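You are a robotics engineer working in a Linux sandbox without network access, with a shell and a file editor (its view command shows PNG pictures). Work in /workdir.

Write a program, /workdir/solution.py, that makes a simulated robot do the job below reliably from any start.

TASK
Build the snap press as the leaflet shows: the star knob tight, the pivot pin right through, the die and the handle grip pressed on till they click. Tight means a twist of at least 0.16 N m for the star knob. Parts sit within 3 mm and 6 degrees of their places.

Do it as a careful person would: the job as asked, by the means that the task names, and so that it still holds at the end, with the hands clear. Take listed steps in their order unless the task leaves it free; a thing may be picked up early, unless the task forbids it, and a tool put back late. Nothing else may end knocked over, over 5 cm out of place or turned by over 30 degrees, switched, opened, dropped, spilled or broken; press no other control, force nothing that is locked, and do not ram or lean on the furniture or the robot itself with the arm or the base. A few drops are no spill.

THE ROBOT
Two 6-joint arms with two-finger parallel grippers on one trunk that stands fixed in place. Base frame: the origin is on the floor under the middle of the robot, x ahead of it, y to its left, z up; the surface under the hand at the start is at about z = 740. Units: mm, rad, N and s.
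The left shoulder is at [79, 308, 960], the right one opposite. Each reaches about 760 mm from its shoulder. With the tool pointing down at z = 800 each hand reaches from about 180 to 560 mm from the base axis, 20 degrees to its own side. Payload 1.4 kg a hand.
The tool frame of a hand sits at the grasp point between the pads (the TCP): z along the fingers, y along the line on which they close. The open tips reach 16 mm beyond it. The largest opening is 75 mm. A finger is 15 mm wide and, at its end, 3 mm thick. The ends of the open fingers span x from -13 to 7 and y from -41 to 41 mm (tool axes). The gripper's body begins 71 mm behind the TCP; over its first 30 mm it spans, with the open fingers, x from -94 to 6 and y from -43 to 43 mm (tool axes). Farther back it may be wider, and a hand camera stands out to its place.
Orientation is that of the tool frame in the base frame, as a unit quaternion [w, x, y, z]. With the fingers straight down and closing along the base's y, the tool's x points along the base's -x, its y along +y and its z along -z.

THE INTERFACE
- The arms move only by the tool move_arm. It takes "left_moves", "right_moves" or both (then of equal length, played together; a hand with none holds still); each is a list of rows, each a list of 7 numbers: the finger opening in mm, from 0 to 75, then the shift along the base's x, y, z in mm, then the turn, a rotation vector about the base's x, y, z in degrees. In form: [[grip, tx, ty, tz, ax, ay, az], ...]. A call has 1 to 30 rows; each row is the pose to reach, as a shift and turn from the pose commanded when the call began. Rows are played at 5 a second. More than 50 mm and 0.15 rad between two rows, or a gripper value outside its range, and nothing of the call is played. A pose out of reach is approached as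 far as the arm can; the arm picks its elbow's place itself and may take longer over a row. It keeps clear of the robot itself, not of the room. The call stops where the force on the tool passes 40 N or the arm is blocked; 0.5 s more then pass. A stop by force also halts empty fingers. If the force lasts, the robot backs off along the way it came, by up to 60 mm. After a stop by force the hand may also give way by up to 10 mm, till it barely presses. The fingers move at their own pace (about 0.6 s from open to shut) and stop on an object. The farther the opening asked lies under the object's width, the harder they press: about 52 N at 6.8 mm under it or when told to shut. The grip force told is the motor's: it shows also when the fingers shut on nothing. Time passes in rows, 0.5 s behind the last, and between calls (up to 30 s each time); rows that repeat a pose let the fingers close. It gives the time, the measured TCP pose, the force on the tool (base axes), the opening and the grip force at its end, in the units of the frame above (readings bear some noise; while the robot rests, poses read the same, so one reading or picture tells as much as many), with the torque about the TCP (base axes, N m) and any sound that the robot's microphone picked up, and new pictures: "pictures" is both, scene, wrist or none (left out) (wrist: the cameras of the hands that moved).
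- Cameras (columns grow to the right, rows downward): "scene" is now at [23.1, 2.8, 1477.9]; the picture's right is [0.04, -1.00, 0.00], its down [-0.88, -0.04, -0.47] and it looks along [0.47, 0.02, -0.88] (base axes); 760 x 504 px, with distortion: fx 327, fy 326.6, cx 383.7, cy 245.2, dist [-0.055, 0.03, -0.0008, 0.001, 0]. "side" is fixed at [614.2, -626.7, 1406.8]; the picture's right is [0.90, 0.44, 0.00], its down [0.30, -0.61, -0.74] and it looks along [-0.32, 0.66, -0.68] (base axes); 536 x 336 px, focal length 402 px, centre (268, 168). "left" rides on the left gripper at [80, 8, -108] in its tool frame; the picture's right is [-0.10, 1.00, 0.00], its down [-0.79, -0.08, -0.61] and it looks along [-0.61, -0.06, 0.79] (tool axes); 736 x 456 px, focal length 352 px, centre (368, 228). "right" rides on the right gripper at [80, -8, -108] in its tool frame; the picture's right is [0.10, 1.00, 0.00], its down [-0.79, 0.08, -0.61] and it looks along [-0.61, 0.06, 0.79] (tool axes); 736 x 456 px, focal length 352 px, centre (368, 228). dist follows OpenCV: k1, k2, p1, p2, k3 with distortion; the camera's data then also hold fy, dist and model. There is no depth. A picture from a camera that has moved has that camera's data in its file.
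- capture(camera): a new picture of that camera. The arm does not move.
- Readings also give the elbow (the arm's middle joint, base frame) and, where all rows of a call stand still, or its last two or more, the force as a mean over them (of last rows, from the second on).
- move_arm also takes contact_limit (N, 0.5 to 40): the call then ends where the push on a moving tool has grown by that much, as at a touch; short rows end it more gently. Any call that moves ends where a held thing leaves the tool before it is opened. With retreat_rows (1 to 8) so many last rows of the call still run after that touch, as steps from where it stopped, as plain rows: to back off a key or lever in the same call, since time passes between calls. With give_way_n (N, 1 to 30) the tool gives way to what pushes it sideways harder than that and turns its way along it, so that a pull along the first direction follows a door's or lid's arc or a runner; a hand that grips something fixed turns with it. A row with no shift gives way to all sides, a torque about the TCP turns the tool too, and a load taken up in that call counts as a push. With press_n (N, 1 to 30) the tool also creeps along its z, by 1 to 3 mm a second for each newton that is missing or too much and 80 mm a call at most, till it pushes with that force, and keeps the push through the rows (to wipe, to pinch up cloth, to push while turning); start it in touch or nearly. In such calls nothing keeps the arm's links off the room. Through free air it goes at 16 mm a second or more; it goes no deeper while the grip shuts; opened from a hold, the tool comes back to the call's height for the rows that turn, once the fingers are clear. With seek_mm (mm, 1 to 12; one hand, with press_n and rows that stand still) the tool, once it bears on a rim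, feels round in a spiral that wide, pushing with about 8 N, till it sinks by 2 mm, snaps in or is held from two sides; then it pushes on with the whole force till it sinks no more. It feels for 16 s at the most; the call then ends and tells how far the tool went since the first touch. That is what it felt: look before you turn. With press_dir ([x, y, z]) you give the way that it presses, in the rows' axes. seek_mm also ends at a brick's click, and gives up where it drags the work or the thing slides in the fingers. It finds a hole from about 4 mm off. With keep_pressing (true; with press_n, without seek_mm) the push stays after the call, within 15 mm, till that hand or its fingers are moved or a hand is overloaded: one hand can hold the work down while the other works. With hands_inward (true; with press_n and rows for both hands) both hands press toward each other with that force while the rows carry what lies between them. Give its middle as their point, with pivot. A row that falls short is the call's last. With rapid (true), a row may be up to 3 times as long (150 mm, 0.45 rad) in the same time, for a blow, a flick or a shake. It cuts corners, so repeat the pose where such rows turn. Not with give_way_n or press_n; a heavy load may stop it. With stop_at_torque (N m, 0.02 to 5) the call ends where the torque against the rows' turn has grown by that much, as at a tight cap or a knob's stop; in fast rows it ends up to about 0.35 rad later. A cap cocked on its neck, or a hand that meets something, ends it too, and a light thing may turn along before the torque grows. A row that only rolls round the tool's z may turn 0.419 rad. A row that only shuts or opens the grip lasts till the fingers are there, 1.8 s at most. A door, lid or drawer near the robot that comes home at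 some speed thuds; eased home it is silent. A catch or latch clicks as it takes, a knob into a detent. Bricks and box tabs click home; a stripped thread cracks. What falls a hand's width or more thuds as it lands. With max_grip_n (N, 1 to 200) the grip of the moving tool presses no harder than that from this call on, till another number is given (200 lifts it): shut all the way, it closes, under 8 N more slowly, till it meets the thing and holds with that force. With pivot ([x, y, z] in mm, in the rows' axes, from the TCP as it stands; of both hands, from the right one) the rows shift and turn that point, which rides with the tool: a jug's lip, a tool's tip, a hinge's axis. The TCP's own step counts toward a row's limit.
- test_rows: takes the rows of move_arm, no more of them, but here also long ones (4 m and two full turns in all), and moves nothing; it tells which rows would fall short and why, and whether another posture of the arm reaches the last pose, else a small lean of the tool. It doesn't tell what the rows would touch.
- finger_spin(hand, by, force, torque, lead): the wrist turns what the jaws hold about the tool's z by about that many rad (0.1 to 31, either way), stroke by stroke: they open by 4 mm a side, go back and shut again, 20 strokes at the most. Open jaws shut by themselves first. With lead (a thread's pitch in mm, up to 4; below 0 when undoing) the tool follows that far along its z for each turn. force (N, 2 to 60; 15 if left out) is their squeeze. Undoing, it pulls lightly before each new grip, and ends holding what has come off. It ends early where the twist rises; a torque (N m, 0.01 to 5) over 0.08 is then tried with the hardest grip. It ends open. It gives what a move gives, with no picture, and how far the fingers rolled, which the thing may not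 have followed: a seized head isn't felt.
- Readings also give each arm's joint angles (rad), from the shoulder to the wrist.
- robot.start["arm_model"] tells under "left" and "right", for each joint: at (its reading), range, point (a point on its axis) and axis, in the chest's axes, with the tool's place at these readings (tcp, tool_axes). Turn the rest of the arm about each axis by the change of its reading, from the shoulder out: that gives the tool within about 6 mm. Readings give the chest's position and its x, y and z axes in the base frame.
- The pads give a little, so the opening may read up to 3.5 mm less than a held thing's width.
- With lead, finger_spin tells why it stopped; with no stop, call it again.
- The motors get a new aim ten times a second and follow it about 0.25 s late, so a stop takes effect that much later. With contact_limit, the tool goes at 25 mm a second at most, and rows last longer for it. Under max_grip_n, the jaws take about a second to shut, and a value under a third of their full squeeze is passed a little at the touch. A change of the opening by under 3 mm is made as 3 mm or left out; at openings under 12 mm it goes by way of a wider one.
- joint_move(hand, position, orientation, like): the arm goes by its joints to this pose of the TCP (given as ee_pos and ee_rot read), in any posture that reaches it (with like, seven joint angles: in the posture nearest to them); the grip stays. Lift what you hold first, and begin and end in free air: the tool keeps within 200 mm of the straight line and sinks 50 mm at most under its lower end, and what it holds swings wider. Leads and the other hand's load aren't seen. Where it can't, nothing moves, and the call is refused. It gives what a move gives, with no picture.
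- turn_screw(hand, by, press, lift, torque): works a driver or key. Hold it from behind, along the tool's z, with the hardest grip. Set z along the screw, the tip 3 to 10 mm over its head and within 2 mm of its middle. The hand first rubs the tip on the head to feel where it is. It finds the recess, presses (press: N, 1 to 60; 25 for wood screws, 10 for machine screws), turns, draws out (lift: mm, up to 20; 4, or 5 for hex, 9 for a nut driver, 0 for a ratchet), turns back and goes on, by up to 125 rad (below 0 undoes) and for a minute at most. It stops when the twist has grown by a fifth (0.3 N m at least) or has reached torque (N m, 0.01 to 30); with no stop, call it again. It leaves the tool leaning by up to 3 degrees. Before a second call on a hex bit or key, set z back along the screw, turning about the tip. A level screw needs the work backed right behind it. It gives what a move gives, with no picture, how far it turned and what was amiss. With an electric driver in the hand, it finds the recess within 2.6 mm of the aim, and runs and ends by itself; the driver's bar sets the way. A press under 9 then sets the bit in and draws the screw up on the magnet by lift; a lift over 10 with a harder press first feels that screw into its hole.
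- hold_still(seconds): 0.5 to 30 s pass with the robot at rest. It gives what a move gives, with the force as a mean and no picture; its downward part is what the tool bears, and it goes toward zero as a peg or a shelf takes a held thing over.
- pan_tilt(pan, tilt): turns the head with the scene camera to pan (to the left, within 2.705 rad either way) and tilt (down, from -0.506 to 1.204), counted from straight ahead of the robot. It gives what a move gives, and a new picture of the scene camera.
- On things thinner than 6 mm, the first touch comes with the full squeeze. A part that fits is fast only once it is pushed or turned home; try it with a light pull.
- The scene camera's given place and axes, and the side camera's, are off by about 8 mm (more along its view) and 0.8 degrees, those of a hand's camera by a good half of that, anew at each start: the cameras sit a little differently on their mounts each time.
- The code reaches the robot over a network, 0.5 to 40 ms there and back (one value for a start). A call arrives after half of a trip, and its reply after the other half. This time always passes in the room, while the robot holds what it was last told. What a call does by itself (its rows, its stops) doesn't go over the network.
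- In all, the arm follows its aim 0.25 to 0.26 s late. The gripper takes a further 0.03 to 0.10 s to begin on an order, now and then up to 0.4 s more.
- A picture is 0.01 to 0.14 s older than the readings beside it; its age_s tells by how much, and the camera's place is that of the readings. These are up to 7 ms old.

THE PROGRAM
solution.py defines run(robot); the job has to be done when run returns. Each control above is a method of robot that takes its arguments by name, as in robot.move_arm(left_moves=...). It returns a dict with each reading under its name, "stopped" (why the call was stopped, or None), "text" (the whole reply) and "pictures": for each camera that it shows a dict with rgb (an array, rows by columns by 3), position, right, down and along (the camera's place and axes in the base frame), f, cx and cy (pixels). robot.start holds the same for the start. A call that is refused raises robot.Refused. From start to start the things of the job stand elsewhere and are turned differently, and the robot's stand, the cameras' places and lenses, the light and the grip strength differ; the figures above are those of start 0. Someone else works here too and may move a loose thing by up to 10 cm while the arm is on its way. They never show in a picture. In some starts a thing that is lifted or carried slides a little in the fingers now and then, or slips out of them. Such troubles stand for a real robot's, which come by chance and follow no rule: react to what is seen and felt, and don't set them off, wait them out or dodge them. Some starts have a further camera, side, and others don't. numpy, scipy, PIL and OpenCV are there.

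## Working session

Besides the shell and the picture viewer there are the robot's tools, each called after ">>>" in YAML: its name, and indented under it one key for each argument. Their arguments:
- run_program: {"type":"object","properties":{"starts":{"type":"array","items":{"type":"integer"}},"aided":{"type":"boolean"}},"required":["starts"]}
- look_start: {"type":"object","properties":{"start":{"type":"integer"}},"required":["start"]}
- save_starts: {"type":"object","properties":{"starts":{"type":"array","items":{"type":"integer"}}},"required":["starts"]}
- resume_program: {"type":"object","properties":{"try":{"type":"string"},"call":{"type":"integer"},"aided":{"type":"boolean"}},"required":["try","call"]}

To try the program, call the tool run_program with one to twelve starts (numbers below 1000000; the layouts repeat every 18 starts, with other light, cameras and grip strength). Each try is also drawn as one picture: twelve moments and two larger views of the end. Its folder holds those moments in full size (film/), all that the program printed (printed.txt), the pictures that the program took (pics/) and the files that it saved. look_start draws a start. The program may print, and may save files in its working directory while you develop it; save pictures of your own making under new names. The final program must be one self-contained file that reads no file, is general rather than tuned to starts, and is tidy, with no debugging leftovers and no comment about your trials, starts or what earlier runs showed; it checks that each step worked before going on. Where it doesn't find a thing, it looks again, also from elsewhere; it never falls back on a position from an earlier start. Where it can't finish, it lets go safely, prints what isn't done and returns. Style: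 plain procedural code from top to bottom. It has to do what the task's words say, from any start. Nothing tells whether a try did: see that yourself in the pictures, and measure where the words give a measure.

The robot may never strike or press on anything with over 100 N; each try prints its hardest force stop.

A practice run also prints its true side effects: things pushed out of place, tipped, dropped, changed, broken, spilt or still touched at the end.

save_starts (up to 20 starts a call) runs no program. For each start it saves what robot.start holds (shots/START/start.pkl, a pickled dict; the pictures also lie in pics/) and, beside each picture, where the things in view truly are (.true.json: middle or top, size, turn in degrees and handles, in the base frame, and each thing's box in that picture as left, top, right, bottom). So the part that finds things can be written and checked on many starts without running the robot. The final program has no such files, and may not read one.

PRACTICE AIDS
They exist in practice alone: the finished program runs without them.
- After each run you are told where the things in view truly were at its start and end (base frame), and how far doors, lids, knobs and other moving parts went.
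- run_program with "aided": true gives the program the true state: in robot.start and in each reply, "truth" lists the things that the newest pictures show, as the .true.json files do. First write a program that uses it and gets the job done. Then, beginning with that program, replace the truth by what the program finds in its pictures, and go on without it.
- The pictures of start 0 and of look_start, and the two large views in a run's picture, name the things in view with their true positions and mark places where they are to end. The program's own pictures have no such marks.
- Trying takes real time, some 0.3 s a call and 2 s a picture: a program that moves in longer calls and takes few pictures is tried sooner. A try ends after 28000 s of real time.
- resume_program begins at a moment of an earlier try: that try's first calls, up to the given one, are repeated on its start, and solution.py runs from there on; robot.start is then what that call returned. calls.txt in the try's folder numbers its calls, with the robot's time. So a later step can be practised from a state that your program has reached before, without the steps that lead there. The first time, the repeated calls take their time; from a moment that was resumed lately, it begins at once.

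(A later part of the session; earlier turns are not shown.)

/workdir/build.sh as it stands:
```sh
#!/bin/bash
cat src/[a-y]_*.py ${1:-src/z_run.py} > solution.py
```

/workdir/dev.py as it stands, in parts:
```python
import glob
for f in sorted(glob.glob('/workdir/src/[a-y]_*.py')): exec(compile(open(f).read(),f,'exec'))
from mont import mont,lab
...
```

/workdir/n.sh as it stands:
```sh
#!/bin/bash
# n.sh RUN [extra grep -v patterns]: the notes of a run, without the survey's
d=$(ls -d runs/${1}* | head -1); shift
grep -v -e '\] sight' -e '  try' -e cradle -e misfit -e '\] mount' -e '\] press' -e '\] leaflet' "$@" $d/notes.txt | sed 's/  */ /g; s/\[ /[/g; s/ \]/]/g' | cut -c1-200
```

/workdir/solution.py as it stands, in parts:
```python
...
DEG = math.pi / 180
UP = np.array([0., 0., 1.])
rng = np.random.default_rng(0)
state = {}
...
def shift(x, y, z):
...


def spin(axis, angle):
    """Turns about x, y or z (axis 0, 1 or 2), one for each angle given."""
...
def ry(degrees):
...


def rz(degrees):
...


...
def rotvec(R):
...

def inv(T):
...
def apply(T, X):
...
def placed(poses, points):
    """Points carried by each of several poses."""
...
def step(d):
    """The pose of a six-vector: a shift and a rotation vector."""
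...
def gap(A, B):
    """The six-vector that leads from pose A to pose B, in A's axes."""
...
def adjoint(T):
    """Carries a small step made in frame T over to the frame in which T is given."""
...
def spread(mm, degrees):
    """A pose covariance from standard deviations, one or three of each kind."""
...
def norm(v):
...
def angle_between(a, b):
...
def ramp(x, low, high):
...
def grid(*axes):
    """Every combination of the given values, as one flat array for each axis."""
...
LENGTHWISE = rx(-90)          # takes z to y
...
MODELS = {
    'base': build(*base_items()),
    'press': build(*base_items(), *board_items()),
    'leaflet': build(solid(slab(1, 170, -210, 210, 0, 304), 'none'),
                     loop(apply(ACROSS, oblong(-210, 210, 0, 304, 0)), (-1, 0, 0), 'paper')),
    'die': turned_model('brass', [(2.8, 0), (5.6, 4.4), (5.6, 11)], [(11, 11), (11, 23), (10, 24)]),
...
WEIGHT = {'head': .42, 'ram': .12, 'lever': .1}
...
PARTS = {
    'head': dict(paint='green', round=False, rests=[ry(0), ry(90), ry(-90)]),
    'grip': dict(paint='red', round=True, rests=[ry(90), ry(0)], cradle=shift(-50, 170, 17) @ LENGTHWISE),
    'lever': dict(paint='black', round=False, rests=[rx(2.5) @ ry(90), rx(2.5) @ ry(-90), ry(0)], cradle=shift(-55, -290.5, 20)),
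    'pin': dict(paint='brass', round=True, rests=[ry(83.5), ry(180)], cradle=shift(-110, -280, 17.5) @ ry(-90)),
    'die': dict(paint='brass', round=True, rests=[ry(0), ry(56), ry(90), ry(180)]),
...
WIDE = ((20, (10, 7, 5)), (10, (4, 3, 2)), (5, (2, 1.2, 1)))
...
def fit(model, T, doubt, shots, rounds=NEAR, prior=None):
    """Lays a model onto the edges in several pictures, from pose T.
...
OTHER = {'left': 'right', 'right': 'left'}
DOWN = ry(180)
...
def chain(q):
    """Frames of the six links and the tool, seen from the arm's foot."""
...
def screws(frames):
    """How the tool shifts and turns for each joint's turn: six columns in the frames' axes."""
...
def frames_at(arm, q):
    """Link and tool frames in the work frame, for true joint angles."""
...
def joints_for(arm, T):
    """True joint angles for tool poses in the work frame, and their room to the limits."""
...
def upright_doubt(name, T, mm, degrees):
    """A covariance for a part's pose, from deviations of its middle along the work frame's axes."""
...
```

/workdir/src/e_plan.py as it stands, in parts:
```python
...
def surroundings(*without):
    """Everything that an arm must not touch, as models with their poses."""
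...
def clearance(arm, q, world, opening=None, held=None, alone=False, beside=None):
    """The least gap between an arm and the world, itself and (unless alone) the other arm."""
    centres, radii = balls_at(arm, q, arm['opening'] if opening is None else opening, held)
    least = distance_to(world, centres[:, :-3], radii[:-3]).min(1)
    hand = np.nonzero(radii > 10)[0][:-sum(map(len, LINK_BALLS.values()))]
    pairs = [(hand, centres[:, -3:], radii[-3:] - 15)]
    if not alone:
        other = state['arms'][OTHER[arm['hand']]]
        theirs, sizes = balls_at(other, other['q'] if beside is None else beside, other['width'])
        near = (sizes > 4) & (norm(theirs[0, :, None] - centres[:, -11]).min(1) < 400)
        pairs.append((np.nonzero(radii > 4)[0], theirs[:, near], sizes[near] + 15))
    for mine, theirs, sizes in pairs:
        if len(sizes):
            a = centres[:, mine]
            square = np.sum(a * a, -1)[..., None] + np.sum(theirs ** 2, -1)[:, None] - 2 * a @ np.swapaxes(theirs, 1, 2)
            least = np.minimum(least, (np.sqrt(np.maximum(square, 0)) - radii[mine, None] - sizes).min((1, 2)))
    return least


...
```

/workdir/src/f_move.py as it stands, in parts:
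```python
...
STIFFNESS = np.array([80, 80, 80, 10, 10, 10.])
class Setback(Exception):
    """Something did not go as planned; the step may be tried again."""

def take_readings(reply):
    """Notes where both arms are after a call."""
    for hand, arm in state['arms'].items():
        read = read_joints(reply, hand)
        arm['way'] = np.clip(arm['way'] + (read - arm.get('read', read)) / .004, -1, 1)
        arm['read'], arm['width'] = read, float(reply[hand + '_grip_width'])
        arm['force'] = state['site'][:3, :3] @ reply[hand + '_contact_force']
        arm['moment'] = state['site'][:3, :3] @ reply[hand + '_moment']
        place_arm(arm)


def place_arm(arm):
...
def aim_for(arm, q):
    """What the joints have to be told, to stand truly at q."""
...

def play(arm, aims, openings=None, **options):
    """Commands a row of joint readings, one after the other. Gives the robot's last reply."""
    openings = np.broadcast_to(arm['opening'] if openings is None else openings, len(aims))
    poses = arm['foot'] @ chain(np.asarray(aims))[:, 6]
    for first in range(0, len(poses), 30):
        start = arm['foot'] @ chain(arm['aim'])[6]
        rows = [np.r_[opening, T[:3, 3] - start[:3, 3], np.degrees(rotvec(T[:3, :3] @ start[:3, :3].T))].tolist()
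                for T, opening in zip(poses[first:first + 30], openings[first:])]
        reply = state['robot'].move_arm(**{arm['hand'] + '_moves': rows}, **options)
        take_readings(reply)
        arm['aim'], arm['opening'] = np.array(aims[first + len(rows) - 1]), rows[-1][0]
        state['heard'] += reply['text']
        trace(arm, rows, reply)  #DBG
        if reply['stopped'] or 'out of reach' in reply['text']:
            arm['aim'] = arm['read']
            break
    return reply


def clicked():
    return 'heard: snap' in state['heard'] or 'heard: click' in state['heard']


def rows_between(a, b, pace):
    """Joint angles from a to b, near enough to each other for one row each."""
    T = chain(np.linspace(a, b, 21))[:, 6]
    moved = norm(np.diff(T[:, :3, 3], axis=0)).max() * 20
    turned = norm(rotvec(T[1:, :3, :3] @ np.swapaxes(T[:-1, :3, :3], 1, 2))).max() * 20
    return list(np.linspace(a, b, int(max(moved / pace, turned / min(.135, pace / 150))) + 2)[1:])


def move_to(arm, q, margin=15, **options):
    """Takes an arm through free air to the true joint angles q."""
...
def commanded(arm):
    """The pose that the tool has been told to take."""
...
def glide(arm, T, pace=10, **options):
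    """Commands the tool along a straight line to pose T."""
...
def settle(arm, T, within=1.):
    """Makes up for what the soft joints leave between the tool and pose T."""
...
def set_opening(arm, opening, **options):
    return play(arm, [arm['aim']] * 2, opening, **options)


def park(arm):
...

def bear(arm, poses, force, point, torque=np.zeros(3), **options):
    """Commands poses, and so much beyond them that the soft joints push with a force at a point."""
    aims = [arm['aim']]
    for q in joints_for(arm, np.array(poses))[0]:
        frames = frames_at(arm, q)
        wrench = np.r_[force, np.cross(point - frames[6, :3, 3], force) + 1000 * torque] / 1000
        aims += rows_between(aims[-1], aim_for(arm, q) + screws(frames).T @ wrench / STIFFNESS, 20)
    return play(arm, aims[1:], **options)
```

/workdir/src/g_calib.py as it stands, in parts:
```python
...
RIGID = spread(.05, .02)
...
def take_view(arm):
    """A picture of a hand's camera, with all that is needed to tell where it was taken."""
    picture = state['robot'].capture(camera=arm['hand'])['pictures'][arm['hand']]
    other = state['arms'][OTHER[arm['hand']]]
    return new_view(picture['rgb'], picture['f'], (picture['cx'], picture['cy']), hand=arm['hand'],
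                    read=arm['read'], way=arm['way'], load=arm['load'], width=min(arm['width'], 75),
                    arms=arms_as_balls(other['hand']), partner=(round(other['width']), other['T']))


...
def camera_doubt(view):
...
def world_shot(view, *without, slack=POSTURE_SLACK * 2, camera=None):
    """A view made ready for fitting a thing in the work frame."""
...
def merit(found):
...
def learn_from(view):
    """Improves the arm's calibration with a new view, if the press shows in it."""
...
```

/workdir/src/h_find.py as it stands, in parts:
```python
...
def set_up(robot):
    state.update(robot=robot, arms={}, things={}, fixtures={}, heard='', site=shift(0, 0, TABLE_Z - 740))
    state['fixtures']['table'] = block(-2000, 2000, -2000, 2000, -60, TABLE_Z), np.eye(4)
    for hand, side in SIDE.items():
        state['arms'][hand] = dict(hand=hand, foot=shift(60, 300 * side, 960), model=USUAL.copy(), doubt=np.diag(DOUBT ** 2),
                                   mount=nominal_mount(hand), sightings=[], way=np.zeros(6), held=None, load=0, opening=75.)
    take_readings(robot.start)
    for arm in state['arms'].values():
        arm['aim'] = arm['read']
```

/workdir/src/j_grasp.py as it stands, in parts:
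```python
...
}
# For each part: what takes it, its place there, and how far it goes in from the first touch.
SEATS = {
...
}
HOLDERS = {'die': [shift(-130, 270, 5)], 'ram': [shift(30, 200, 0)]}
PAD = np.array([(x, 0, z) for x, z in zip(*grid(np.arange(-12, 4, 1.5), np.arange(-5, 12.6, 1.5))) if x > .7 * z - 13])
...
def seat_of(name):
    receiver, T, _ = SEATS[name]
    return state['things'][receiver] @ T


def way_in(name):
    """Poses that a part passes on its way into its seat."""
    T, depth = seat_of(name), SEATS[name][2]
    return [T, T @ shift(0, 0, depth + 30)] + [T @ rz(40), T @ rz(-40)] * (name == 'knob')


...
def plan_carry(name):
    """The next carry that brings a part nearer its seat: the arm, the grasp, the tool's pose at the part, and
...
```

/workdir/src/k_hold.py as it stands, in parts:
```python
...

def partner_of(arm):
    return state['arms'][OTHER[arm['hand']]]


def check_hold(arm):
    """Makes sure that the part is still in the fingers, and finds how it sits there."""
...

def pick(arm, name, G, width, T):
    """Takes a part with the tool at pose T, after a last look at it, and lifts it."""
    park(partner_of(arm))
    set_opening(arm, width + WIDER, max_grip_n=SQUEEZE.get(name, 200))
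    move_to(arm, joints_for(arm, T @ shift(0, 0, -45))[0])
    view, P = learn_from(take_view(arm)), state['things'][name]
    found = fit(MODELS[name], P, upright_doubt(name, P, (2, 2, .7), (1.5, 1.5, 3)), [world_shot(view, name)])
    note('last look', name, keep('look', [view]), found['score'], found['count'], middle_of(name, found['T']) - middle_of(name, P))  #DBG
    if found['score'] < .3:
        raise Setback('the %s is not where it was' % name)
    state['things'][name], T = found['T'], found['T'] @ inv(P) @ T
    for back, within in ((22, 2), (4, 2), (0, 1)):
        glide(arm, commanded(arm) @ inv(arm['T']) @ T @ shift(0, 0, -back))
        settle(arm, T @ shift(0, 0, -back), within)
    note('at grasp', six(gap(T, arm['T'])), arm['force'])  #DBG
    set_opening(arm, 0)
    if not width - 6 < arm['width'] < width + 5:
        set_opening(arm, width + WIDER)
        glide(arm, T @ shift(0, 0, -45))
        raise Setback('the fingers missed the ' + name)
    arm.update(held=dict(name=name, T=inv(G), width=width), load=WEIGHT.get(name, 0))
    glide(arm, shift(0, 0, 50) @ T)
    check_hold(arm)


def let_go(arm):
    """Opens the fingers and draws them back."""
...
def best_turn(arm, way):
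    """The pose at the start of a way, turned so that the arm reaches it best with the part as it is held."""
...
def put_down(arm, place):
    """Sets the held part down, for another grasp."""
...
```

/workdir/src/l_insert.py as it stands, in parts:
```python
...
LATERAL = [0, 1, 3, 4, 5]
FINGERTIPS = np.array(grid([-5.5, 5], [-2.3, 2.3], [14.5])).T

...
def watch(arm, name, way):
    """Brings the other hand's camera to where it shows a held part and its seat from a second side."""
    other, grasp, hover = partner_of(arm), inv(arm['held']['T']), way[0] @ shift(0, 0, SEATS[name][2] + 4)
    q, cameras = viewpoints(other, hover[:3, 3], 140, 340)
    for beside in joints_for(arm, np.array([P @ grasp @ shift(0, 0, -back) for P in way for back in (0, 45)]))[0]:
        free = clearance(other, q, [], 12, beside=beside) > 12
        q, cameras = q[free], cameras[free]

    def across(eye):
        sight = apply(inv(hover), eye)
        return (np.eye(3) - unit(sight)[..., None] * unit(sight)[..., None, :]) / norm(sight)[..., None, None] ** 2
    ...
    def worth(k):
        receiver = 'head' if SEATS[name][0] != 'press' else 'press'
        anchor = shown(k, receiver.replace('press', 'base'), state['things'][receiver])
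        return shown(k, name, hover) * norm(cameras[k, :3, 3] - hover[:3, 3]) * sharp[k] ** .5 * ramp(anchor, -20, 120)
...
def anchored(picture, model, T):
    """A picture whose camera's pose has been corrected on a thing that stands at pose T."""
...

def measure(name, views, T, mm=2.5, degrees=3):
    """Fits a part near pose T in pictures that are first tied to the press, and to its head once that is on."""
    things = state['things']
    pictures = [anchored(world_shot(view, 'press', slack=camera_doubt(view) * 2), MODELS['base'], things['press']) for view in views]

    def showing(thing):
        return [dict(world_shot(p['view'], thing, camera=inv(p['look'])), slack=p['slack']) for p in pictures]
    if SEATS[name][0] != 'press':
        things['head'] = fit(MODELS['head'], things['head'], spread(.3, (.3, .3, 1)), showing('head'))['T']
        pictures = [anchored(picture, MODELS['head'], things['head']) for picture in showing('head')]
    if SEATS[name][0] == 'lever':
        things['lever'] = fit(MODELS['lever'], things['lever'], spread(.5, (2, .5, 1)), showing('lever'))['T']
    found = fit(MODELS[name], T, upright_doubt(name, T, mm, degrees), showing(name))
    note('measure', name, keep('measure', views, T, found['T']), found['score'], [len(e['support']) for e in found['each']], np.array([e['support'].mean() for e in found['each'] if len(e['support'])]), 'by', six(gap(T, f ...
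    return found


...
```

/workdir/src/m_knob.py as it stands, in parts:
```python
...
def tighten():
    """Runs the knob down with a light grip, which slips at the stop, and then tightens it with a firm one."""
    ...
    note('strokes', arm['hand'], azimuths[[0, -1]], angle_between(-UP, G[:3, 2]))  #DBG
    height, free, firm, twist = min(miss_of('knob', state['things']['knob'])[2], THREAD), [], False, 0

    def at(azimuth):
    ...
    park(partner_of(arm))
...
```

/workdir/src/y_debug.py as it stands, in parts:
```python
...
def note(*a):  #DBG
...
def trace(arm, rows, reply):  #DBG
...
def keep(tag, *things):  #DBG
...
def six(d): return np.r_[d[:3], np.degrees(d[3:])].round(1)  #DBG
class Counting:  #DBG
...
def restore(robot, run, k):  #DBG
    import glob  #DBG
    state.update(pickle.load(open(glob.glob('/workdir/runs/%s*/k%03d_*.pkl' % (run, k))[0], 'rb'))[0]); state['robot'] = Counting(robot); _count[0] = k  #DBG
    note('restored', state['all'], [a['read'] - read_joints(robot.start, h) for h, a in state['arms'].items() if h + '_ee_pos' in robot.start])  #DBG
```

```bash
cd /workdir; cp -r src src_c4; python3 - <<'E'
def sub(p,a,b,n=1):
    p='/workdir/src/'+p; s=open(p).read(); assert a in s,(p,a); open(p,'w').write(s.replace(a,b,n))
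sub('f_move.py','''    """Notes where both arms are after a call."""
''','''    """Notes where both arms are after a call, and whether something has clicked."""
    state['clicked'] |= any(line.startswith('heard') and ('snap' in line or 'click' in line)
                            for line in reply.get('text', '').splitlines())
''')
sub('f_move.py','''def clicked():
    return 'heard: snap' in state['heard'] or 'heard: click' in state['heard']


''','')
s=open('/workdir/src/f_move.py').read()
a=s.index('def play('); b=s.index('def rows_between(')
s=s[:a]+'''def rows_for(arm, aims, opening):
    start = arm['foot'] @ chain(arm['aim'])[6]
    return [np.r_[opening, T[:3, 3] - start[:3, 3], np.degrees(rotvec(T[:3, :3] @ start[:3, :3].T))].tolist()
            for T in arm['foot'] @ chain(aims)[:, 6]]


def play(arm, aims, other_aim=None, **options):
    """Commands joint readings, one after the other, while the other arm may go to an aim of its own."""
    other = partner_of(arm)
    for first in range(0, len(aims), 30):
        parts = [(arm, np.array(aims[first:first + 30]))]
        if other_aim is not None:
            parts.append((other, np.linspace(other['aim'], other_aim, len(parts[0][1]) + 1)[1:]))
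        moves = {each['hand'] + '_moves': rows_for(each, part, each['opening']) for each, part in parts}
        reply = state['robot'].move_arm(**moves, **options)
        take_readings(reply)
        fell_short = reply['stopped'] or 'out of reach' in reply['text']
        for each, part in parts:
            each['aim'] = each['read'] if fell_short else part[-1]
        trace(arm, moves, reply)  #DBG
        if fell_short:
            break
    return reply


'''+s[b:]
s=s.replace('''    return play(arm, [arm['aim']] * 2, opening, **options)''','''    arm['opening'] = float(opening)
    return play(arm, [arm['aim']] * 2, **options)''')
a=s.index('def bear(')
s=s[:a]+'''def pushing(arm, T, force, point):
    """What the joints have to be told, to push with a force at a point while the tool stands at pose T."""
    q = joints_for(arm, T)[0]
    frames = frames_at(arm, q)
    wrench = np.r_[force, np.cross(point - frames[6, :3, 3], force)] / 1000
    return aim_for(arm, q) + screws(frames).T @ wrench / STIFFNESS


def bear(arm, poses, force, point, **options):
    """Commands the tool through poses while it pushes with a force at a point."""
    aims = [arm['aim']]
    for T in poses:
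        aims += rows_between(aims[-1], pushing(arm, T, force, point), 20)
    return play(arm, aims[1:], **options)
'''
s=s.replace('''def take_readings(''','''def partner_of(arm):
    return state['arms'][OTHER[arm['hand']]]


def take_readings(''')
open('/workdir/src/f_move.py','w').write(s)
sub('g_calib.py','''    picture = state['robot'].capture(camera=arm['hand'])['pictures'][arm['hand']]
    other = state['arms'][OTHER[arm['hand']]]
''','''    reply = state['robot'].capture(camera=arm['hand'])
    take_readings(reply)
    picture, other = reply['pictures'][arm['hand']], partner_of(arm)
''')
sub('e_plan.py',"other = state['arms'][OTHER[arm['hand']]]","other = partner_of(arm)")
sub('h_find.py',"heard=''","clicked=False")
sub('y_debug.py',"state['robot'] = Counting(robot);","state.setdefault('clicked', False); state['robot'] = Counting(robot);")
# seats
s=open('/workdir/src/j_grasp.py').read()
a=s.index('# For each part: what takes it'); b=s.index('HOLDERS =')
s=s[:a]+'''# For each part, in the order of fitting: what takes it, its place there, how far it goes in from the first touch,
# how far short of its place the fingers may let go of it, and the push in N that it gets from them.
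SEATS = {
    'die': dict(on='press', T=shift(0, 40, 18.3), entry=11, short=3, push=4),
    'head': dict(on='press', T=shift(0, -60, 85), entry=28, short=0, push=4),
    'knob': dict(on='press', T=shift(0, -60, 115), entry=15, short=7.5, push=3),
    'spring': dict(on='head', T=shift(0, 100, 30), entry=4, short=0, push=1.5),
    'ram': dict(on='head', T=shift(0, 100, -30), entry=64, short=2, push=6),
    'lever': dict(on='head', T=shift(0, 62, 73), entry=26, short=0, push=1.5),
    'pin': dict(on='head', T=shift(21.5, 62, 73) @ ry(-90), entry=36.5, short=12, push=3),
    'grip': dict(on='lever', T=shift(0, 75.6, 0) @ LENGTHWISE, entry=45, short=0, push=4),
}
'''+s[b:]
s=s.replace('''    receiver, T, _ = SEATS[name]
    return state['things'][receiver] @ T
''','''    return state['things'][SEATS[name]['on']] @ SEATS[name]['T']
''')
s=s.replace('''    T, depth = seat_of(name), SEATS[name][2]
    return [T, T @ shift(0, 0, depth + 30)] + [T @ rz(40), T @ rz(-40)] * (name == 'knob')
''','''    return [seat_of(name) @ shift(0, 0, height) for height in (SEATS[name]['short'], SEATS[name]['entry'] + 30)]
''')
open('/workdir/src/j_grasp.py','w').write(s)

s=open('/workdir/src/k_hold.py').read()
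a=s.index('def partner_of('); b=s.index('def pick(')
s=s[:a]+'''def hold_doubt(held, mm=1.5, degrees=2.5):
    """A covariance for a held part's pose: it can slide and turn between the pads, but hardly across them."""
    carry = adjoint(inv(held['grasp']))
    return carry @ spread((mm, .3, mm), (.7, degrees / (3 if held['name'] == 'spring' else 1), .7)) @ carry.T


def check_hold(arm):
    """Makes sure that the part is still in the fingers and notes if it has slid there. Gives the view."""
    held, view = arm['held'], take_view(arm)
    name, model = held['name'], MODELS[held['name']]
    if arm['width'] < held['width'] - 6:
        arm.update(held=None, load=0)
        raise Setback('the %s has slipped from the fingers' % name)
    pictures, expected = [world_shot(view, name, slack=RIGID)], arm['T'] @ held['grasp']
    found = fit(model, expected, hold_doubt(held), pictures)
    if found['score'] < .8 * held['score']:
        starts = [arm['T'] @ shift(x, 0, z) @ ry(a) @ held['grasp'] for x, z, a in zip(*grid([-6, 0, 6], [-6, 0, 6], [-15, 0, 15]))]
        slid = max([fit(model, T, hold_doubt(held, 6, 15), pictures, prior=expected) for T in starts], key=merit)
        note('slid?', found['score'], slid['score'], six(gap(arm['T'], slid['T'] @ inv(held['grasp']))))  #DBG
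        if merit(slid) > 1.3 * merit(found):
            found = slid
            held['T'] = held['grasp'] = inv(arm['T']) @ slid['T']
            place_arm(arm)
    held['score'] = max(found['score'], .4)
    note('hold', name, keep('hold', [view]), 'w', arm['width'], 'score', found['score'], found['count'], six(gap(arm['T'], found['T'] @ inv(held['grasp']))), 'F', arm['force'])  #DBG
    return view


'''+s[b:]
s=s.replace('''    arm.update(held=dict(name=name, T=inv(G), width=width), load=WEIGHT.get(name, 0))
''','''    grasp = inv(G @ step(gap(T, arm['T']) * [1, 0, 1, 0, 1, 0]))
    arm.update(held=dict(name=name, T=grasp, grasp=grasp, width=width, score=.55), load=WEIGHT.get(name, 0))
''')
open('/workdir/src/k_hold.py','w').write(s)

s=open('/workdir/src/l_insert.py').read()
s=s.replace("SEATS[name][2] + 4","SEATS[name]['entry'] + 4").replace("SEATS[name][0]","SEATS[name]['on']")
a=s.index('def measure(')
s=s[:a]+'''def measure(name, views, arm=None):
    """Fits a part near its seat in pictures that are first tied to the press, and to its head once that is on.

    If an arm holds the part, the first view is that arm's.
    """
    things = state['things']
    pictures = [anchored(world_shot(view, 'press', slack=camera_doubt(view) * 2), MODELS['base'], things['press']) for view in views]

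    def showing(thing):
        return [dict(world_shot(p['view'], thing, camera=inv(p['look'])), slack=p['slack']) for p in pictures]
    if SEATS[name]['on'] != 'press':
        things['head'] = fit(MODELS['head'], things['head'], spread(.5, (.5, .5, 1.5)), showing('head'), prior=seat_of('head'))['T']
        pictures = [anchored(picture, MODELS['head'], things['head']) for picture in showing('head')]
    if SEATS[name]['on'] == 'lever':
        things['lever'] = fit(MODELS['lever'], things['lever'], spread(.5, (3, 1, 2)), showing('lever'), WIDE[1:], seat_of('lever'))['T']
    T = things[name]
    if arm:
        prior = inv(arm['mount'] @ pictures[0]['look']) @ arm['held']['grasp']
        doubt = hold_doubt(arm['held']) + upright_doubt(name, T, .4, .2)
    else:
        prior, doubt = T, upright_doubt(name, T, 2.5, 3)
    found = max([fit(MODELS[name], start, doubt, showing(name), prior=prior) for start in (T, prior)], key=merit)
    note('measure', name, keep('measure', views, T, found['T']), found['score'], [len(e['support']) for e in found['each']], np.array([e['support'].mean() for e in found['each'] if len(e['support'])]), 'by', six(gap(T, found['T'])), 'seat', six(gap(seat_of(name), found['T'] @ inv(seat_for(name, found['T'])) @ seat_of(name))))  #DBG
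    return found


def seat_for(name, T):
    """A part's seat; for a round part, turned about its axis as the part at pose T is."""
    seat = seat_of(name)
    M = inv(seat) @ T
    return seat @ spin(2, math.atan2(M[1, 0] - M[0, 1], M[0, 0] + M[1, 1]) * PARTS[name]['round'])


def miss_of(name):
    T = state['things'][name]
    return gap(seat_for(name, T), T)


def locate_held(arm):
    """Finds with both cameras where the held part is. Tells whether that is where it was thought to be."""
    views = [check_hold(arm), take_view(partner_of(arm))]
    before = state['things'][arm['held']['name']]
    found = measure(arm['held']['name'], views, arm)
    if found['score'] < .25:
        return False
    arm['held']['T'] = inv(arm['T']) @ found['T']
    place_arm(arm)
    change = gap(before, found['T'])
    return norm(change[:3]) < 1.5 and norm(change[3:]) < 2 * DEG


def line_up(arm, name, height):
    """Holds a part in line with its seat, at some height over it."""
    for _ in range(4):
        T = seat_for(name, state['things'][name]) @ shift(0, 0, height) @ inv(arm['held']['T'])
        if norm(gap(arm['T'], T)[:3]) > 4:
            glide(arm, commanded(arm) @ inv(arm['T']) @ T)
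        settle(arm, T, 1.2)
        if locate_held(arm):
            return


def feed(arm, seat, grasp, inside, goal, most, counter=lambda force: None):
    """Feeds a part down its seat's axis, with the tool at pose grasp in the part's frame.

    Above the height inside it is kept in line, and felt round in a spiral if it stalls. The feed ends at the
    height goal, at a click or at the most force. Gives the height that the part has then.
    """
    def miss():
        return gap(seat, arm['T'] @ inv(grasp))
    order, clicked = gap(seat, commanded(arm) @ inv(grasp)), state['clicked']
    spiral = list(np.diff(SPIRAL, axis=0))
    for _ in range(90):
        height = miss()[2]
        push = (height - order[2] - LAG) * SPRINGINESS
        note('   feed', six(miss()), 'f', push, 'F', arm['force'] @ seat[:3, :3], 'w', arm['width'], len(spiral))  #DBG
        if state['clicked'] > clicked or height < goal or push > most and (height < inside or not spiral):
            break
        if height < inside:
            order[2] -= 5
        elif push > min(most, 2):
            order[:2] += spiral.pop(0)
            if not spiral:
                break
        elif push > 0:
            order[2] -= 3
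        else:
            order[LATERAL] -= .6 * miss()[LATERAL]
            order[2] -= 2
        aim = order.copy()
        aim[2] = max(order[2], height - LAG - 3)
        force = (aim[2] - order[2]) * SPRINGINESS
        if bear(arm, [seat @ step(aim) @ grasp], -force * seat[:3, 2], apply(seat, UP * height), other_aim=counter(force))['stopped']:
            break
    for _ in range(2):
        order[2] = miss()[2] - 1
        bear(arm, [seat @ step(order) @ grasp], np.zeros(3), seat[:3, 3], other_aim=counter(0))
    note('   eased', six(miss()), arm['force'] @ seat[:3, :3])  #DBG
    return miss()[2]


def insert(arm):
    """Carries the held part to its seat and feeds it in."""
    name = arm['held']['name']
    entry, short, push = (SEATS[name][key] for key in ('entry', 'short', 'push'))
    inside, goal = entry - 2.7 - 2 * (entry > 5), short if name in ('pin', 'ram') else -5
    seat = best_turn(arm, way_in(name))[0]
    above = seat @ shift(0, 0, entry + 30 - short)
    move_to(arm, joints_for(arm, above @ inv(arm['held']['T']))[0])
    check_hold(arm)
    watch(arm, name, [seat @ shift(0, 0, -short), above])
    line_up(arm, name, entry + 20)
    for _ in range(4):
        if miss_of(name)[2] > inside:
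            line_up(arm, name, entry + 5)
        feed(arm, seat_for(name, state['things'][name]), inv(arm['held']['T']), inside, goal, push)
        locate_held(arm)
        if miss_of(name)[2] < min(short + 5, inside + .7):
            return
    if miss_of(name)[2] > inside:
        raise Setback('the %s does not go in' % name)


def fingertip_grasp(face, *without, arms=None):
    """An arm, and its tool's pose in the frame of a face, for pushing along the face's -z with closed fingertips."""
    n, options = 3000, []
    tips = rz(rng.uniform(0, 360, n)) @ ry(rng.uniform(0, 50, n)) @ rz(rng.uniform(0, 360, n)) @ DOWN @ shift(0, 0, -14)
    corners = placed(tips, FINGERTIPS)
    tips[:, :3, 3] -= corners[np.arange(n), corners[..., 2].argmin(1)] * [.7, .7, 1]
    for arm in arms or state['arms'].values():
        q, room = joints_for(arm, np.array([face @ shift(0, 0, z) @ tips for z in (0, 35)]))
        k = np.nonzero(room.min(0) > .1)[0][:600]
        if len(k):
            gaps = clearance(arm, q[:, k].reshape(-1, 6), surroundings(*without), 0, alone=not arms).reshape(2, -1).min(0)
            score = (gaps > 3) * ramp(gaps, -5, 10) * ramp(room.min(0)[k], -.1, .4) * tips[k, 2, 2] ** 2
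            options.append((score.max(), arm, tips[k[score.argmax()]]))
    score, arm, tip = max(options, key=lambda option: option[0], default=(0, None, None))
    if not score:
        raise Setback('no hand reaches there to push')
    note('fingertip', arm['hand'], score, angle_between(-UP, tip[:3, 2]))  #DBG
    return arm, tip


def bring_fingertips(arm, face, tip):
    """Takes the closed fingertips to just before a face."""
    set_opening(arm, 0, max_grip_n=200)
    move_to(arm, joints_for(arm, face @ shift(0, 0, 25) @ tip)[0])
    learn_from(take_view(arm))
    glide(arm, face @ shift(0, 0, 6) @ tip)
    settle(arm, face @ shift(0, 0, 6) @ tip)


def push_home(name, most):
    """Pushes a part along its axis with closed fingertips on its end, with up to a force."""
    face, out = seat_of(name) @ shift(0, 0, MODELS[name]['V'][:, 2].max()), max(miss_of(name)[2], 0)
    arm, tip = fingertip_grasp(face, name)
    park(partner_of(arm))
    bring_fingertips(arm, face @ shift(0, 0, out), tip)
    height = feed(arm, face, tip, out + 2, -25 if most > 5 else -4, most)
    state['things'][name] = seat_for(name, state['things'][name]) @ shift(0, 0, np.clip(height, 0, out))
    glide(arm, face @ shift(0, 0, out + 25) @ tip)
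'''
s=s.replace('''FINGERTIPS =''','''LAG, SPRINGINESS = 6, .4      # the tool trails by up to 6 mm, and pushes with 0.4 N for each mm more
SPIRAL = np.array([[r * math.cos(a), r * math.sin(a)] for r, a in zip(np.sqrt(np.arange(20)), np.sqrt(np.arange(20)) * 4)])
FINGERTIPS =''')
open('/workdir/src/l_insert.py','w').write(s)
sub('m_knob.py',"miss_of('knob', state['things']['knob'])","miss_of('knob')")
E
cat > body.py <<'E'

def fetch(name):
    for _ in range(4):
        arm, G, width, T, place = plan_carry(name)
        pick(arm, name, G, width, T)
        if place is None:
            return arm
        put_down(arm, place)

def both(arm):
    return [take_view(arm), take_view(partner_of(arm))]

def run(robot):
    restore(robot, '020', 44)
    arm = state['arms']['right']
    glide(arm, arm['T'] @ shift(0, 0, -45))
    state['things']['knob'] = seat_of('knob')
    for name in ('spring', 'ram', 'lever', 'pin'):
        arm = fetch(name)
        insert(arm)
        let_go(arm)
        state['things'][name] = measure(name, both(arm))['T']
        note(keep('done'))
E
./build.sh body.py; python3 -m pyflakes solution.py 2>&1 | head
```

```text
python3.13: No module named pyflakes
```

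>>> resume_program:
  try: "020_start22"
  call: 594

```text
start 22: the program crashed; ended at 806 s after 5 calls; force stops 0; side effects: none; picture: runs/023_start22/film.png
truly, at the start (base frame, mm): press head middle [572.0, -143.0, 792.0], turned -99.0 degrees; return spring middle [303.0, 2.0, 759.0], turned -112.0 degrees; press ram middle [519.0, 298.0, 794.0], turned -19.0 degrees; press lever middle [430.0, -237.0, 769.0], turned 71.0 degrees; pivot pin middle [350.0, -280.0, 767.0], turned -90.0 degrees; lower die middle [362.0, 314.0, 761.0], turned -107.0 degrees; star knob middle [381.0, -223.0, 760.0], turned -46.0 degrees; handle grip middle [435.0, 220.0, 766.0], turned 177.0 degrees; snap press work board middle [435.0, 0.0, 759.0], turned -90.0 degrees; snap press base middle [485.0, 3.0, 814.0], turned -90.0 degrees
truly, at the end (base frame, mm): press head middle [485.0, -10.0, 877.0], turned -90.0 degrees; return spring middle [303.0, 2.0, 759.0], turned -112.0 degrees; press lever middle [430.0, -237.0, 769.0], turned 74.0 degrees; pivot pin middle [350.0, -280.0, 767.0], turned -90.0 degrees; star knob middle [485.0, -59.0, 875.0], turned -4.0 degrees; handle grip middle [435.0, 220.0, 766.0], turned 177.0 degrees; snap press work board middle [435.0, 0.0, 759.0], turned -90.0 degrees; snap press base middle [485.0, 3.0, 814.0], turned -90.0 degrees; snap press leaflet middle [760.0, -74.0, 873.0], turned -87.0 degrees
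truly, parts that move: pink mailer right inner wall turns from 90 (shut) to 0 (open) degrees: 0 at the start, 0 to 0 on the way, 0 at the end; pink mailer right wall top turns from 90 (shut) to 0 (open) degrees: 0 at the start, 0 to 0 on the way, 0 at the end
Traceback (most recent call last):
  File "solution.py", line 2121, in run
    arm = fetch(name)
  File "solution.py", line 2107, in fetch
    pick(arm, name, G, width, T)
    ~~~~^^^^^^^^^^^^^^^^^^^^^^^^
  File "solution.py", line 1712, in pick
    view, P = learn_from(take_view(arm)), state['things'][name]
                         ~~~~~~~~~^^^^^
  File "solution.py", line 959, in take_view
    take_readings(reply)
    ~~~~~~~~~~~~~^^^^^^^
  File "solution.py", line 801, in take_readings
    read = read_joints(reply, hand)
  File "solution.py", line 635, in read_joints
    s, r = SIDE[hand], reply[hand + '_joint angles']
                       ~~~~~^^^^^^^^^^^^^^^^^^^^^^^^
KeyError: 'left_joint angles'
```

```bash
cd /workdir; cat > ed.py <<'E'
def sub(p,a,b,n=1):
    p='/workdir/src/'+p; s=open(p).read(); assert a in s,(p,a); open(p,'w').write(s.replace(a,b,n))
def between(p,a,b,new):
    p='/workdir/src/'+p; s=open(p).read(); i=s.index(a); j=s.index(b,i+1) if b else len(s); open(p,'w').write(s[:i]+new+s[j:])
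E
python3 - <<'E'
from ed import *
sub('g_calib.py','''    reply = state['robot'].capture(camera=arm['hand'])
    take_readings(reply)
''','''    reply = state['robot'].capture(camera=arm['hand'])
    if not state.get('told'): state['told'] = 1; note(list(reply), reply['text'])  #DBG
''')
E
./build.sh body.py
```

```text
(no output)
```

>>> resume_program:
  try: "020_start22"
  call: 594

```text
start 22: the program ran to its end; ended at 1018 s after 228 calls; force stops 0; side effects: none; picture: runs/024_start22/film.png
truly, at the start (base frame, mm): press head middle [572.0, -143.0, 792.0], turned -99.0 degrees; return spring middle [303.0, 2.0, 759.0], turned -112.0 degrees; press ram middle [519.0, 298.0, 794.0], turned -19.0 degrees; press lever middle [430.0, -237.0, 769.0], turned 71.0 degrees; pivot pin middle [350.0, -280.0, 767.0], turned -90.0 degrees; lower die middle [362.0, 314.0, 761.0], turned -107.0 degrees; star knob middle [381.0, -223.0, 760.0], turned -46.0 degrees; handle grip middle [435.0, 220.0, 766.0], turned 177.0 degrees; snap press work board middle [435.0, 0.0, 759.0], turned -90.0 degrees; snap press base middle [485.0, 3.0, 814.0], turned -90.0 degrees
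truly, at the end (base frame, mm): press head middle [485.0, -10.0, 877.0], turned -90.0 degrees; return spring middle [485.0, 40.0, 874.0], turned -70.0 degrees; press ram middle [485.0, 40.0, 850.0], turned -48.0 degrees; press lever middle [486.0, 50.0, 907.0], turned 90.0 degrees; pivot pin middle [282.0, 30.0, 751.0], turned -120.0 degrees; lower die middle [485.0, 41.0, 779.0], turned -147.0 degrees; star knob middle [485.0, -59.0, 875.0], turned -4.0 degrees; handle grip middle [435.0, 220.0, 766.0], turned 177.0 degrees; snap press base middle [485.0, 3.0, 814.0], turned -90.0 degrees; snap press work board middle [435.0, 0.0, 759.0], turned -90.0 degrees; snap press leaflet middle [760.0, -74.0, 873.0], turned -87.0 degrees
truly, parts that move: pink mailer right inner wall turns from 90 (shut) to 0 (open) degrees: 0 at the start, 0 to 0 on the way, 0 at the end; pink mailer right wall top turns from 90 (shut) to 0 (open) degrees: 0 at the start, 0 to 0 on the way, 0 at the end; pink mailer right front ear turns from 90 (shut) to 0 (open) degrees: -0 at the start, -0 to -0 on the way, -0 at the end
```

```bash
cd /workdir; ./n.sh 024 -e anchor -e ' feed' | cut -c1-170 | head -90
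```

```text
[511 0] restored 594 [array([-0., -0., -0., -0., -0., 0.]), array([0., -0., -0., -0., 0., -0.])]
[512 2] plan spring left direct score 0.74 start 1.0 goal 0.9 sure 0.82 w 28.0 lean 27.46 best [1. 1.] [1. 0.16]
[515 2] ['stopped', 'text', 'taken', 'pictures'] taken
[515 3] last look spring k045@599 0.5 49 [-2.75 -0.63 -0.58]
[519 3] at grasp [-0.2 0.1 0.1 0.3 0.1 0.1] [-1.2 1.7 1.9]
[521 3] hold spring k046@606 w 27.6 score 0.58 51 [-1.3 0.1 2.3 0. 0.5 -0.] F [0.3 -0.4 -1.2]
[522 3] hold spring k047@608 w 27.6 score 0.65 51 [-0.8 0.2 1.8 -0.2 0.2 0.1] F [-1.7 0.9 -0.1]
[525 5] watch [-147.82 -11.45 -26.6] own [8.11 125.45 98.7] 739
[527 5] hold spring k048@615 w 27.6 score 0.63 52 [-0.8 0.1 1.6 0.1 0.4 -0.1] F [0.1 0.3 0.6]
[527 5] measure spring k049@616 0.53 [51, 51] [0.69 0.42] by [-0.8 0.5 0.6 0. -0.3 0.3] seat [1.3 2.2 23.2 -2. 0.1 -0.]
[529 5] hold spring k050@619 w 27.6 score 0.55 52 [0.1 0.1 0.8 -0.1 -0.1 0.] F [1.1 0.1 0.7]
[529 5] measure spring k051@620 0.5 [53, 55] [0.66 0.37] by [0.4 -0.5 0.2 0.3 -0.1 -0.1] seat [-0.4 -0.4 8.6 -0. -0.3 -0.]
[537 5] eased [1.3 0.3 0.1 0.4 -0.1 0.1] [1.29 4.52 2.18]
[537 5] hold spring k052@629 w 27.6 score 0.57 30 [-0. 0.1 0.9 -0.1 -0.1 0.] F [4.5 -1.3 2.2]
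[537 6] measure spring k053@630 0.43 [36, 30] [0.69 0.18] by [-0.7 -0.6 -1.1 -0.3 0.8 -0.] seat [-0.4 -0.5 -0.9 0.7 -0.3 -0.]
[540 6] measure spring k054@635 0.5 [33, 45] [0.68 0.4] by [0.6 0.7 -1.7 0.4 0.4 0.6] seat [0. -1.4 -2.7 1.2 -0.8 -0.]
[540 6] k055@635
[540 6] plan ram left direct score 0.3 start 1.0 goal 0.92 sure 0.32 w 29.0 lean 78.07 best [1. 0.] [1. 0.]
[543 9] last look ram k056@639 0.66 96 [0.58 -0.6 -0.]
[550 9] at grasp [0.5 -0.1 0.8 -0.1 -0. 0.1] [-0.7 -0.6 0.2]
[552 9] hold ram k057@649 w 28.1 score 0.66 124 [-0.9 0.1 -0.2 -0.4 -0. 0.7] F [0.4 -0.3 -2.7]
[553 9] hold ram k058@651 w 28.1 score 0.76 124 [-0.6 -0. -0.5 -0.3 -0.3 0.8] F [0.8 -0.9 -1.6]
[555 10] watch [-151.51 -21.28 99.24] own [-24.43 125.54 56.86] 937
[556 10] hold ram k059@656 w 28.1 score 0.68 125 [-1. -0. -0. -0.3 -0.4 0.8] F [-0.2 -0.4 1.2]
[556 10] measure ram k060@657 0.7 [125, 105] [0.72 0.69] by [0.4 -1.8 0.8 -1. 0.8 0.1] seat [1.9 1.1 86. -0.1 -1.1 0.]
[559 10] hold ram k061@661 w 28.1 score 0.67 124 [-1. -0.1 -0.1 -0.3 -0.5 1.] F [-0.5 -0.2 -1.9]
[559 10] measure ram k062@662 0.68 [127, 107] [0.72 0.66] by [0.1 -0. -0.8 -0.1 -0. -0.] seat [-0.1 -0.4 82.6 0.1 0.2 -0.]
[561 10] hold ram k063@665 w 28.1 score 0.66 125 [-0.9 0. -0.1 -0.4 -0.3 0.9] F [0.2 1.2 -1.3]
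[561 11] measure ram k064@666 0.68 [127, 89] [0.71 0.66] by [-0.3 1. 0.2 0.7 0. -0.8] seat [0.4 -1.3 69.5 -0.4 0.4 -0.]
[581 11] eased [-0.9 -0.4 0.6 -0.3 -0. -0.1] [2.55 1.51 0.51]
[581 11] hold ram k065@687 w 28.0 score 0.67 49 [-0.3 0.1 -1.1 -0.1 0.2 0.5] F [-2.1 2.1 0.5]
[581 11] measure ram k066@688 0.64 [53, 24] [0.73 0.55] by [1.7 1.6 0.6 -0.1 -0.8 -0.2] seat [0.1 0.5 0.8 0.7 -0.1 0.]
[584 11] measure ram k067@693 0.71 [38, 63] [0.76 0.73] by [-1.2 -2. -0.8 -0. 0.8 0.5] seat [0.4 -0.1 0.2 0.1 -0.6 0.]
[584 11] k068@693
[584 12] plan lever left direct score 0.69 start 1.0 goal 1.0 sure 0.69 w 10.9 lean 63.89 best [1. 1.] [1. 1.]
[587 12] last look lever k069@697 0.64 55 [-0.97 0.21 0.18]
[595 12] at grasp [-1.9 1.4 0. -0.4 -0.5 0.1] [-0.2 -0.6 -0.3]
[597 12] hold lever k070@708 w 10.2 score 0.66 26 [1. -0. 0. -0.1 0.5 -0.1] F [1.3 -1.8 -3.8]
[598 13] hold lever k071@710 w 10.2 score 0.63 27 [1. -0. -0.1 -0.1 0.4 -0.] F [0.9 -1.2 -2.]
[600 14] watch [-98.72 -20.5 128.07] own [-9.16 227.08 34.51] 1485
[604 14] hold lever k072@718 w 10.2 score 0.59 27 [1. -0. 0.1 -0. 0.6 -0.] F [-1.8 -0.4 -2.]
[604 14] measure lever k073@719 0.8 [26, 154] [0.74 0.83] by [1.1 0.8 -2. 0.9 -0.4 0.7] seat [2.1 0.6 44.9 0.6 -0.7 0.5]
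[607 14] hold lever k074@723 w 10.2 score 0.62 29 [1. -0.1 0.1 0. 0.5 0.] F [-0.9 0.5 -2.6]
[607 14] measure lever k075@724 0.76 [27, 160] [0.75 0.78] by [-0. -0.2 -0.2 -0. 0.1 -0.] seat [-1.2 -0. 45.1 -0.1 0.4 -0.2]
[613 14] hold lever k076@731 w 10.2 score 0.64 27 [1. -0. 0.1 -0. 0.4 0.] F [-2.7 0.9 -2.2]
[613 14] measure lever k077@732 0.77 [28, 157] [0.75 0.79] by [0.4 0.8 0.5 -0.1 0. -0.1] seat [0.3 0.7 30.4 -0. 0.1 -0.1]
[631 14] eased [0.4 -4.8 0.5 -1.2 -2.1 -1.] [-0.1 0.1 -2.1]
[631 14] hold lever k078@751 w 10.2 score 0.6 23 [1. 0. -0.2 -0.1 0.1 -0.1] F [-0.1 0.1 -2.1]
[631 15] measure lever k079@752 0.67 [25, 104] [0.67 0.7] by [-0.6 -0.8 0. 0.1 0.4 -0.3] seat [-0.3 -5.5 0.5 -1.2 -1.8 -1.3]
[634 15] measure lever k080@757 0.62 [41, 127] [0.51 0.67] by [1.5 -0. -2.6 1.5 2.4 0.3] seat [1. -5.7 -2.1 0.3 0.5 -1.2]
[634 15] k081@757
[634 16] plan pin right direct score 0.41 start 0.89 goal 0.94 sure 0.49 w 15.0 lean 10.15 best [0.22 1.] [1. 1.]
[637 16] last look pin k082@761 0.64 46 [0.14 -0.04 0.29]
[643 16] at grasp [0.9 0. 0.1 -0.2 0.1 0.] [-0.9 -0.9 -0.4]
[645 16] hold pin k083@770 w 14.4 score 0.69 38 [0.1 0. -0.7 -0.1 -0.3 -0.4] F [-0.5 -0.6 -1.3]
[646 17] hold pin k084@772 w 14.4 score 0.6 38 [0.2 0. -0.8 -0. -0.2 -0.2] F [-1.4 -0.3 -0.9]
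[648 17] watch [-88.59 122. -22.33] own [-172.14 -78.38 72.03] 1034
[651 18] hold pin k085@779 w 14.4 score 0.58 39 [0.2 0. -0.7 -0.1 -0.4 -0.4] F [-0.1 0. 0.]
[651 18] measure pin k086@780 0.5 [37, 68] [0.64 0.46] by [0. -0.5 -1.3 -0.2 0.6 0.1] seat [-0. -0.4 56.3 0.8 -0.3 -0.]
[652 18] hold pin k087@782 w 14.4 score 0.56 38 [0.1 0. -0.6 -0.1 -0.4 -0.4] F [-2.9 -0.6 -0.2]
[652 18] measure pin k088@783 0.39 [37, 76] [0.63 0.3] by [0.2 -0.2 -0. 0.1 -0.4 0.1] seat [1. 0.6 41.3 0.2 -0.1 -0.]
[663 18] eased [0.6 0.8 26.4 -0.1 -0.8 -0.7] [0.21 -1.51 -1.58]
[663 18] slid? 0.44 0.5 [0.9 -0. -2.9 -0. 3.8 -0.1]
[663 18] hold pin k089@795 w 14.4 score 0.44 31 [0.1 0. -0.5 -0. -0.1 -0.2] F [1.6 1.2 0.9]
[663 19] measure pin k090@796 0.34 [30, 56] [0.52 0.28] by [0.4 -0.2 0.5 0.2 -0.9 -0.1] seat [-1.1 0.3 27. 1.1 1.2 -0.]
[668 19] eased [0.5 0.8 27.5 0.1 -1.5 0.1] [1.21 -0.37 -1.59]
[668 19] hold pin k091@802 w 14.4 score 0.48 32 [0.1 -0. -0.6 -0. -0.1 -0.2] F [1.6 1.1 -0.6]
[668 19] measure pin k092@803 0.35 [30, 57] [0.57 0.26] by [-0.3 -0.1 -0. -0.2 1.2 0.] seat [-0.5 -0.4 27.5 0.3 0.2 -0.]
[673 19] eased [0.5 0.4 27.2 0.1 -0.4 -0.2] [0.79 0.05 -1.59]
[673 19] hold pin k093@809 w 14.4 score 0.47 32 [0.2 0. -0.6 -0. -0.1 -0.2] F [1.6 0.5 -0.6]
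[673 19] measure pin k094@810 0.36 [31, 57] [0.54 0.29] by [0.3 0.2 0.2 -0. -1.1 -0.] seat [-1. 0.2 27.3 1. 1.1 0.]
[678 19] eased [0.9 0.6 26.9 -0. -1.5 0.1] [0.88 -1.58 -2.88]
[678 19] hold pin k095@816 w 14.4 score 0.46 31 [0.1 -0. -0.5 -0. -0. -0.2] F [2.9 1.7 0.5]
[678 19] measure pin k096@817 0.36 [30, 56] [0.55 0.29] by [-0.3 -0.1 -0. -0. 0.5 -0.] seat [-0.8 0.2 26.9 0.8 0.6 0.]
[680 19] TEXT ['heard: thud'] {}
[681 19] measure pin k097@822 0.0 [40, 69] [0.01 0.] by [-0.2 -0.5 -0.3 0.1 0. 0.] seat [-0.3 0. 26.9 0.7 0.9 -0.]
[681 19] k098@822
```

```bash
cd /workdir; ./n.sh 024 | grep -e ' feed' | awk -F'[][ ]' '($2>=613 && $2<=663)||($2<540)' | cut -c1-110; python3 vm.py 024 80,88 lever -z >/dev/null; cp v/a.png v/b.png;  python3 vm.py 024 86,88,90 pin -z >/dev/null
```

```text
[529 5] feed [0.4 -0.4 8.6 0.3 -0. -0.] f -1.68 F [-0.1 1.1 0.69] w 27.6 19
[530 5] feed [0.5 -1.1 5.8 -0.2 0.2 -0.] f -1.99 F [0.49 2.51 0.69] w 27.6 19
[531 5] feed [0.4 -0.4 2.1 -0.1 0.2 -0.] f -2.7 F [3.19 6.41 -0.03] w 27.6 19
[532 5] feed [0.4 -0.9 0.2 -0.1 0.2 -0.] f -2.65 F [0.49 2.7 -0.01] w 27.6 19
[533 5] feed [0.8 -0.5 -0.1 0.1 0.1 0.1] f -0.76 F [2.48 6.42 2.87] w 27.6 19
[534 5] feed [0.8 -0.2 -1.1 0.2 0. 0.1] f 0.85 F [1.38 3.34 6.68] w 27.6 19
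[535 5] feed [1.1 -0.5 -1.3 0.4 -0.1 0.1] f 2.78 F [0.48 2.84 6.88] w 27.6 19
[613 14] feed [0.3 0.7 30.4 -0. 0.1 -0.1] f -7.78 F [-2.7 0.89 -2.2] w 10.2 19
[614 14] feed [0.5 0.4 30.1 -0. 0.1 -0.1] f -7.11 F [-0.4 0.1 -1.4] w 10.2 19
[615 14] feed [1.7 0. 30.8 -0.1 -0.3 -0.1] f -6.03 F [1.3 0.4 -0.7] w 10.2 19
[616 14] feed [1.9 0. 30.1 -0.2 -0.3 0.1] f -5.51 F [0.8 -0.1 -1.3] w 10.2 19
[617 14] feed [1.2 0.4 27.6 -0.1 -0.2 0.] f -5.72 F [0.7 -0.2 -1.1] w 10.2 19
[618 14] feed [0.1 0.7 26.4 -0.2 -0.2 0.1] f -5.39 F [-0.4 -0.1 -1.6] w 10.2 19
[619 14] feed [0.6 1.7 21.6 0.2 0.3 0.4] f -6.52 F [-0.3 -0.1 1.1] w 10.2 19
[620 14] feed [0.7 -0.5 21.3 0.2 -0. 0.2] f -5.83 F [-0.4 0.4 -0.8] w 10.2 19
[621 14] feed [-0.9 -0.4 19.2 0.2 -0. -0.] f -5.89 F [0.4 0.8 -1.8] w 10.2 19
[622 14] feed [-0.1 -0.2 13.3 0.3 0.2 0.] f -6.25 F [-0.8 -0.4 -0.6] w 10.2 19
[623 14] feed [0.3 -0.4 8.6 0.3 0.1 0.1] f -6.11 F [-0.4 -0.4 -0.2] w 10.2 19
[624 14] feed [0.3 0.3 4.2 0.3 -0. 0.1] f -5.89 F [-3.2 0.99 -0.7] w 10.2 19
[625 14] feed [0.4 -0.5 -0.2 0.2 -0. 0.1] f -5.64 F [-1.1 0.6 -0.4] w 10.2 19
[626 14] feed [0.9 -1.6 -0.3 -0.2 -0.7 -0.2] f -3.69 F [-0.9 -0.1 -0.3] w 10.2 19
[627 14] feed [0.9 -3.3 -0.1 -0.7 -1.3 -0.6] f -1.59 F [-0.6 1.2 1.1] w 10.2 19
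[628 14] feed [0.5 -5.1 -0. -1.4 -2.2 -1.1] f 0.42 F [-2.71 2.1 3.6] w 10.2 19
[629 14] feed [0.7 -4.7 -0.8 -1.3 -2.2 -1.] f 2.13 F [-1.7 1. 4.5] w 10.2 19
[652 18] feed [-0.3 -1.2 41.3 -0.2 -0. -0.] f -1.48 F [-0.3 0.6 2.89] w 14.4 19
[653 18] feed [0. -0.2 39.8 0.2 0.1 0.2] f -1.3 F [-0.51 0.54 2.99] w 14.4 19
[654 18] feed [0.4 -1. 37.6 0.1 0.1 0.1] f -1.36 F [-1.71 1.34 3.77] w 14.4 19
[655 18] feed [-0.9 -0.4 35.2 0.3 0.3 0.1] f -1.53 F [0.41 0.01 1.2] w 14.4 19
[656 18] feed [-0.2 -0.3 33.5 0.2 -0. -0.1] f -1.43 F [-0.1 0.83 4.09] w 14.4 19
[657 18] feed [-0.6 -0.1 31.4 0.1 0. -0.1] f -1.47 F [-0.29 1.02 2.09] w 14.4 19
[658 18] feed [-0. -0.2 26.9 0.1 -0.2 -0.3] f -1.27 F [-1.51 2.28 6.06] w 14.4 19
[659 18] feed [0.5 0.7 26.5 0.6 -1.2 -0.3] f 0.58 F [0.41 0.88 3.09] w 14.4 19
[660 18] feed [0.2 0.5 25.6 0.2 -1.2 -0.] f 2.24 F [0.42 -0.28 0.61] w 14.4 19
[661 18] feed [0.4 1.8 24.7 0.6 -1.4 0.1] f 3.86 F [-2.27 1.07 10.47] w 14.4 19
[663 19] feed [1. 0.5 27. 0.1 -1.6 -0.] f -1.97 F [0.22 -1.5 -1.58] w 14.4 19Traceback (most recent call last):
  File "/workdir/vm.py", line 9, in <module>
    found=measure(name,views,data[2]); print(k,'head',six(gap(seat_of('head'),state['things']['head'])),'middle',middle_of(name,found['T']))
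  File "/workdir/src/l_insert.py", line 83, in measure
    if arm:
       ^^^
ValueError: The truth value of an array with more than one element is ambiguous. Use a.any() or a.all()
Traceback (most recent call last):
  File "/workdir/vm.py", line 9, in <module>
    found=measure(name,views,data[2]); print(k,'head',six(gap(seat_of('head'),state['things']['head'])),'middle',middle_of(name,found['T']))
  File "/workdir/src/l_insert.py", line 83, in measure
    if arm:
       ^^^
ValueError: The truth value of an array with more than one element is ambiguous. Use a.any() or a.all()
```

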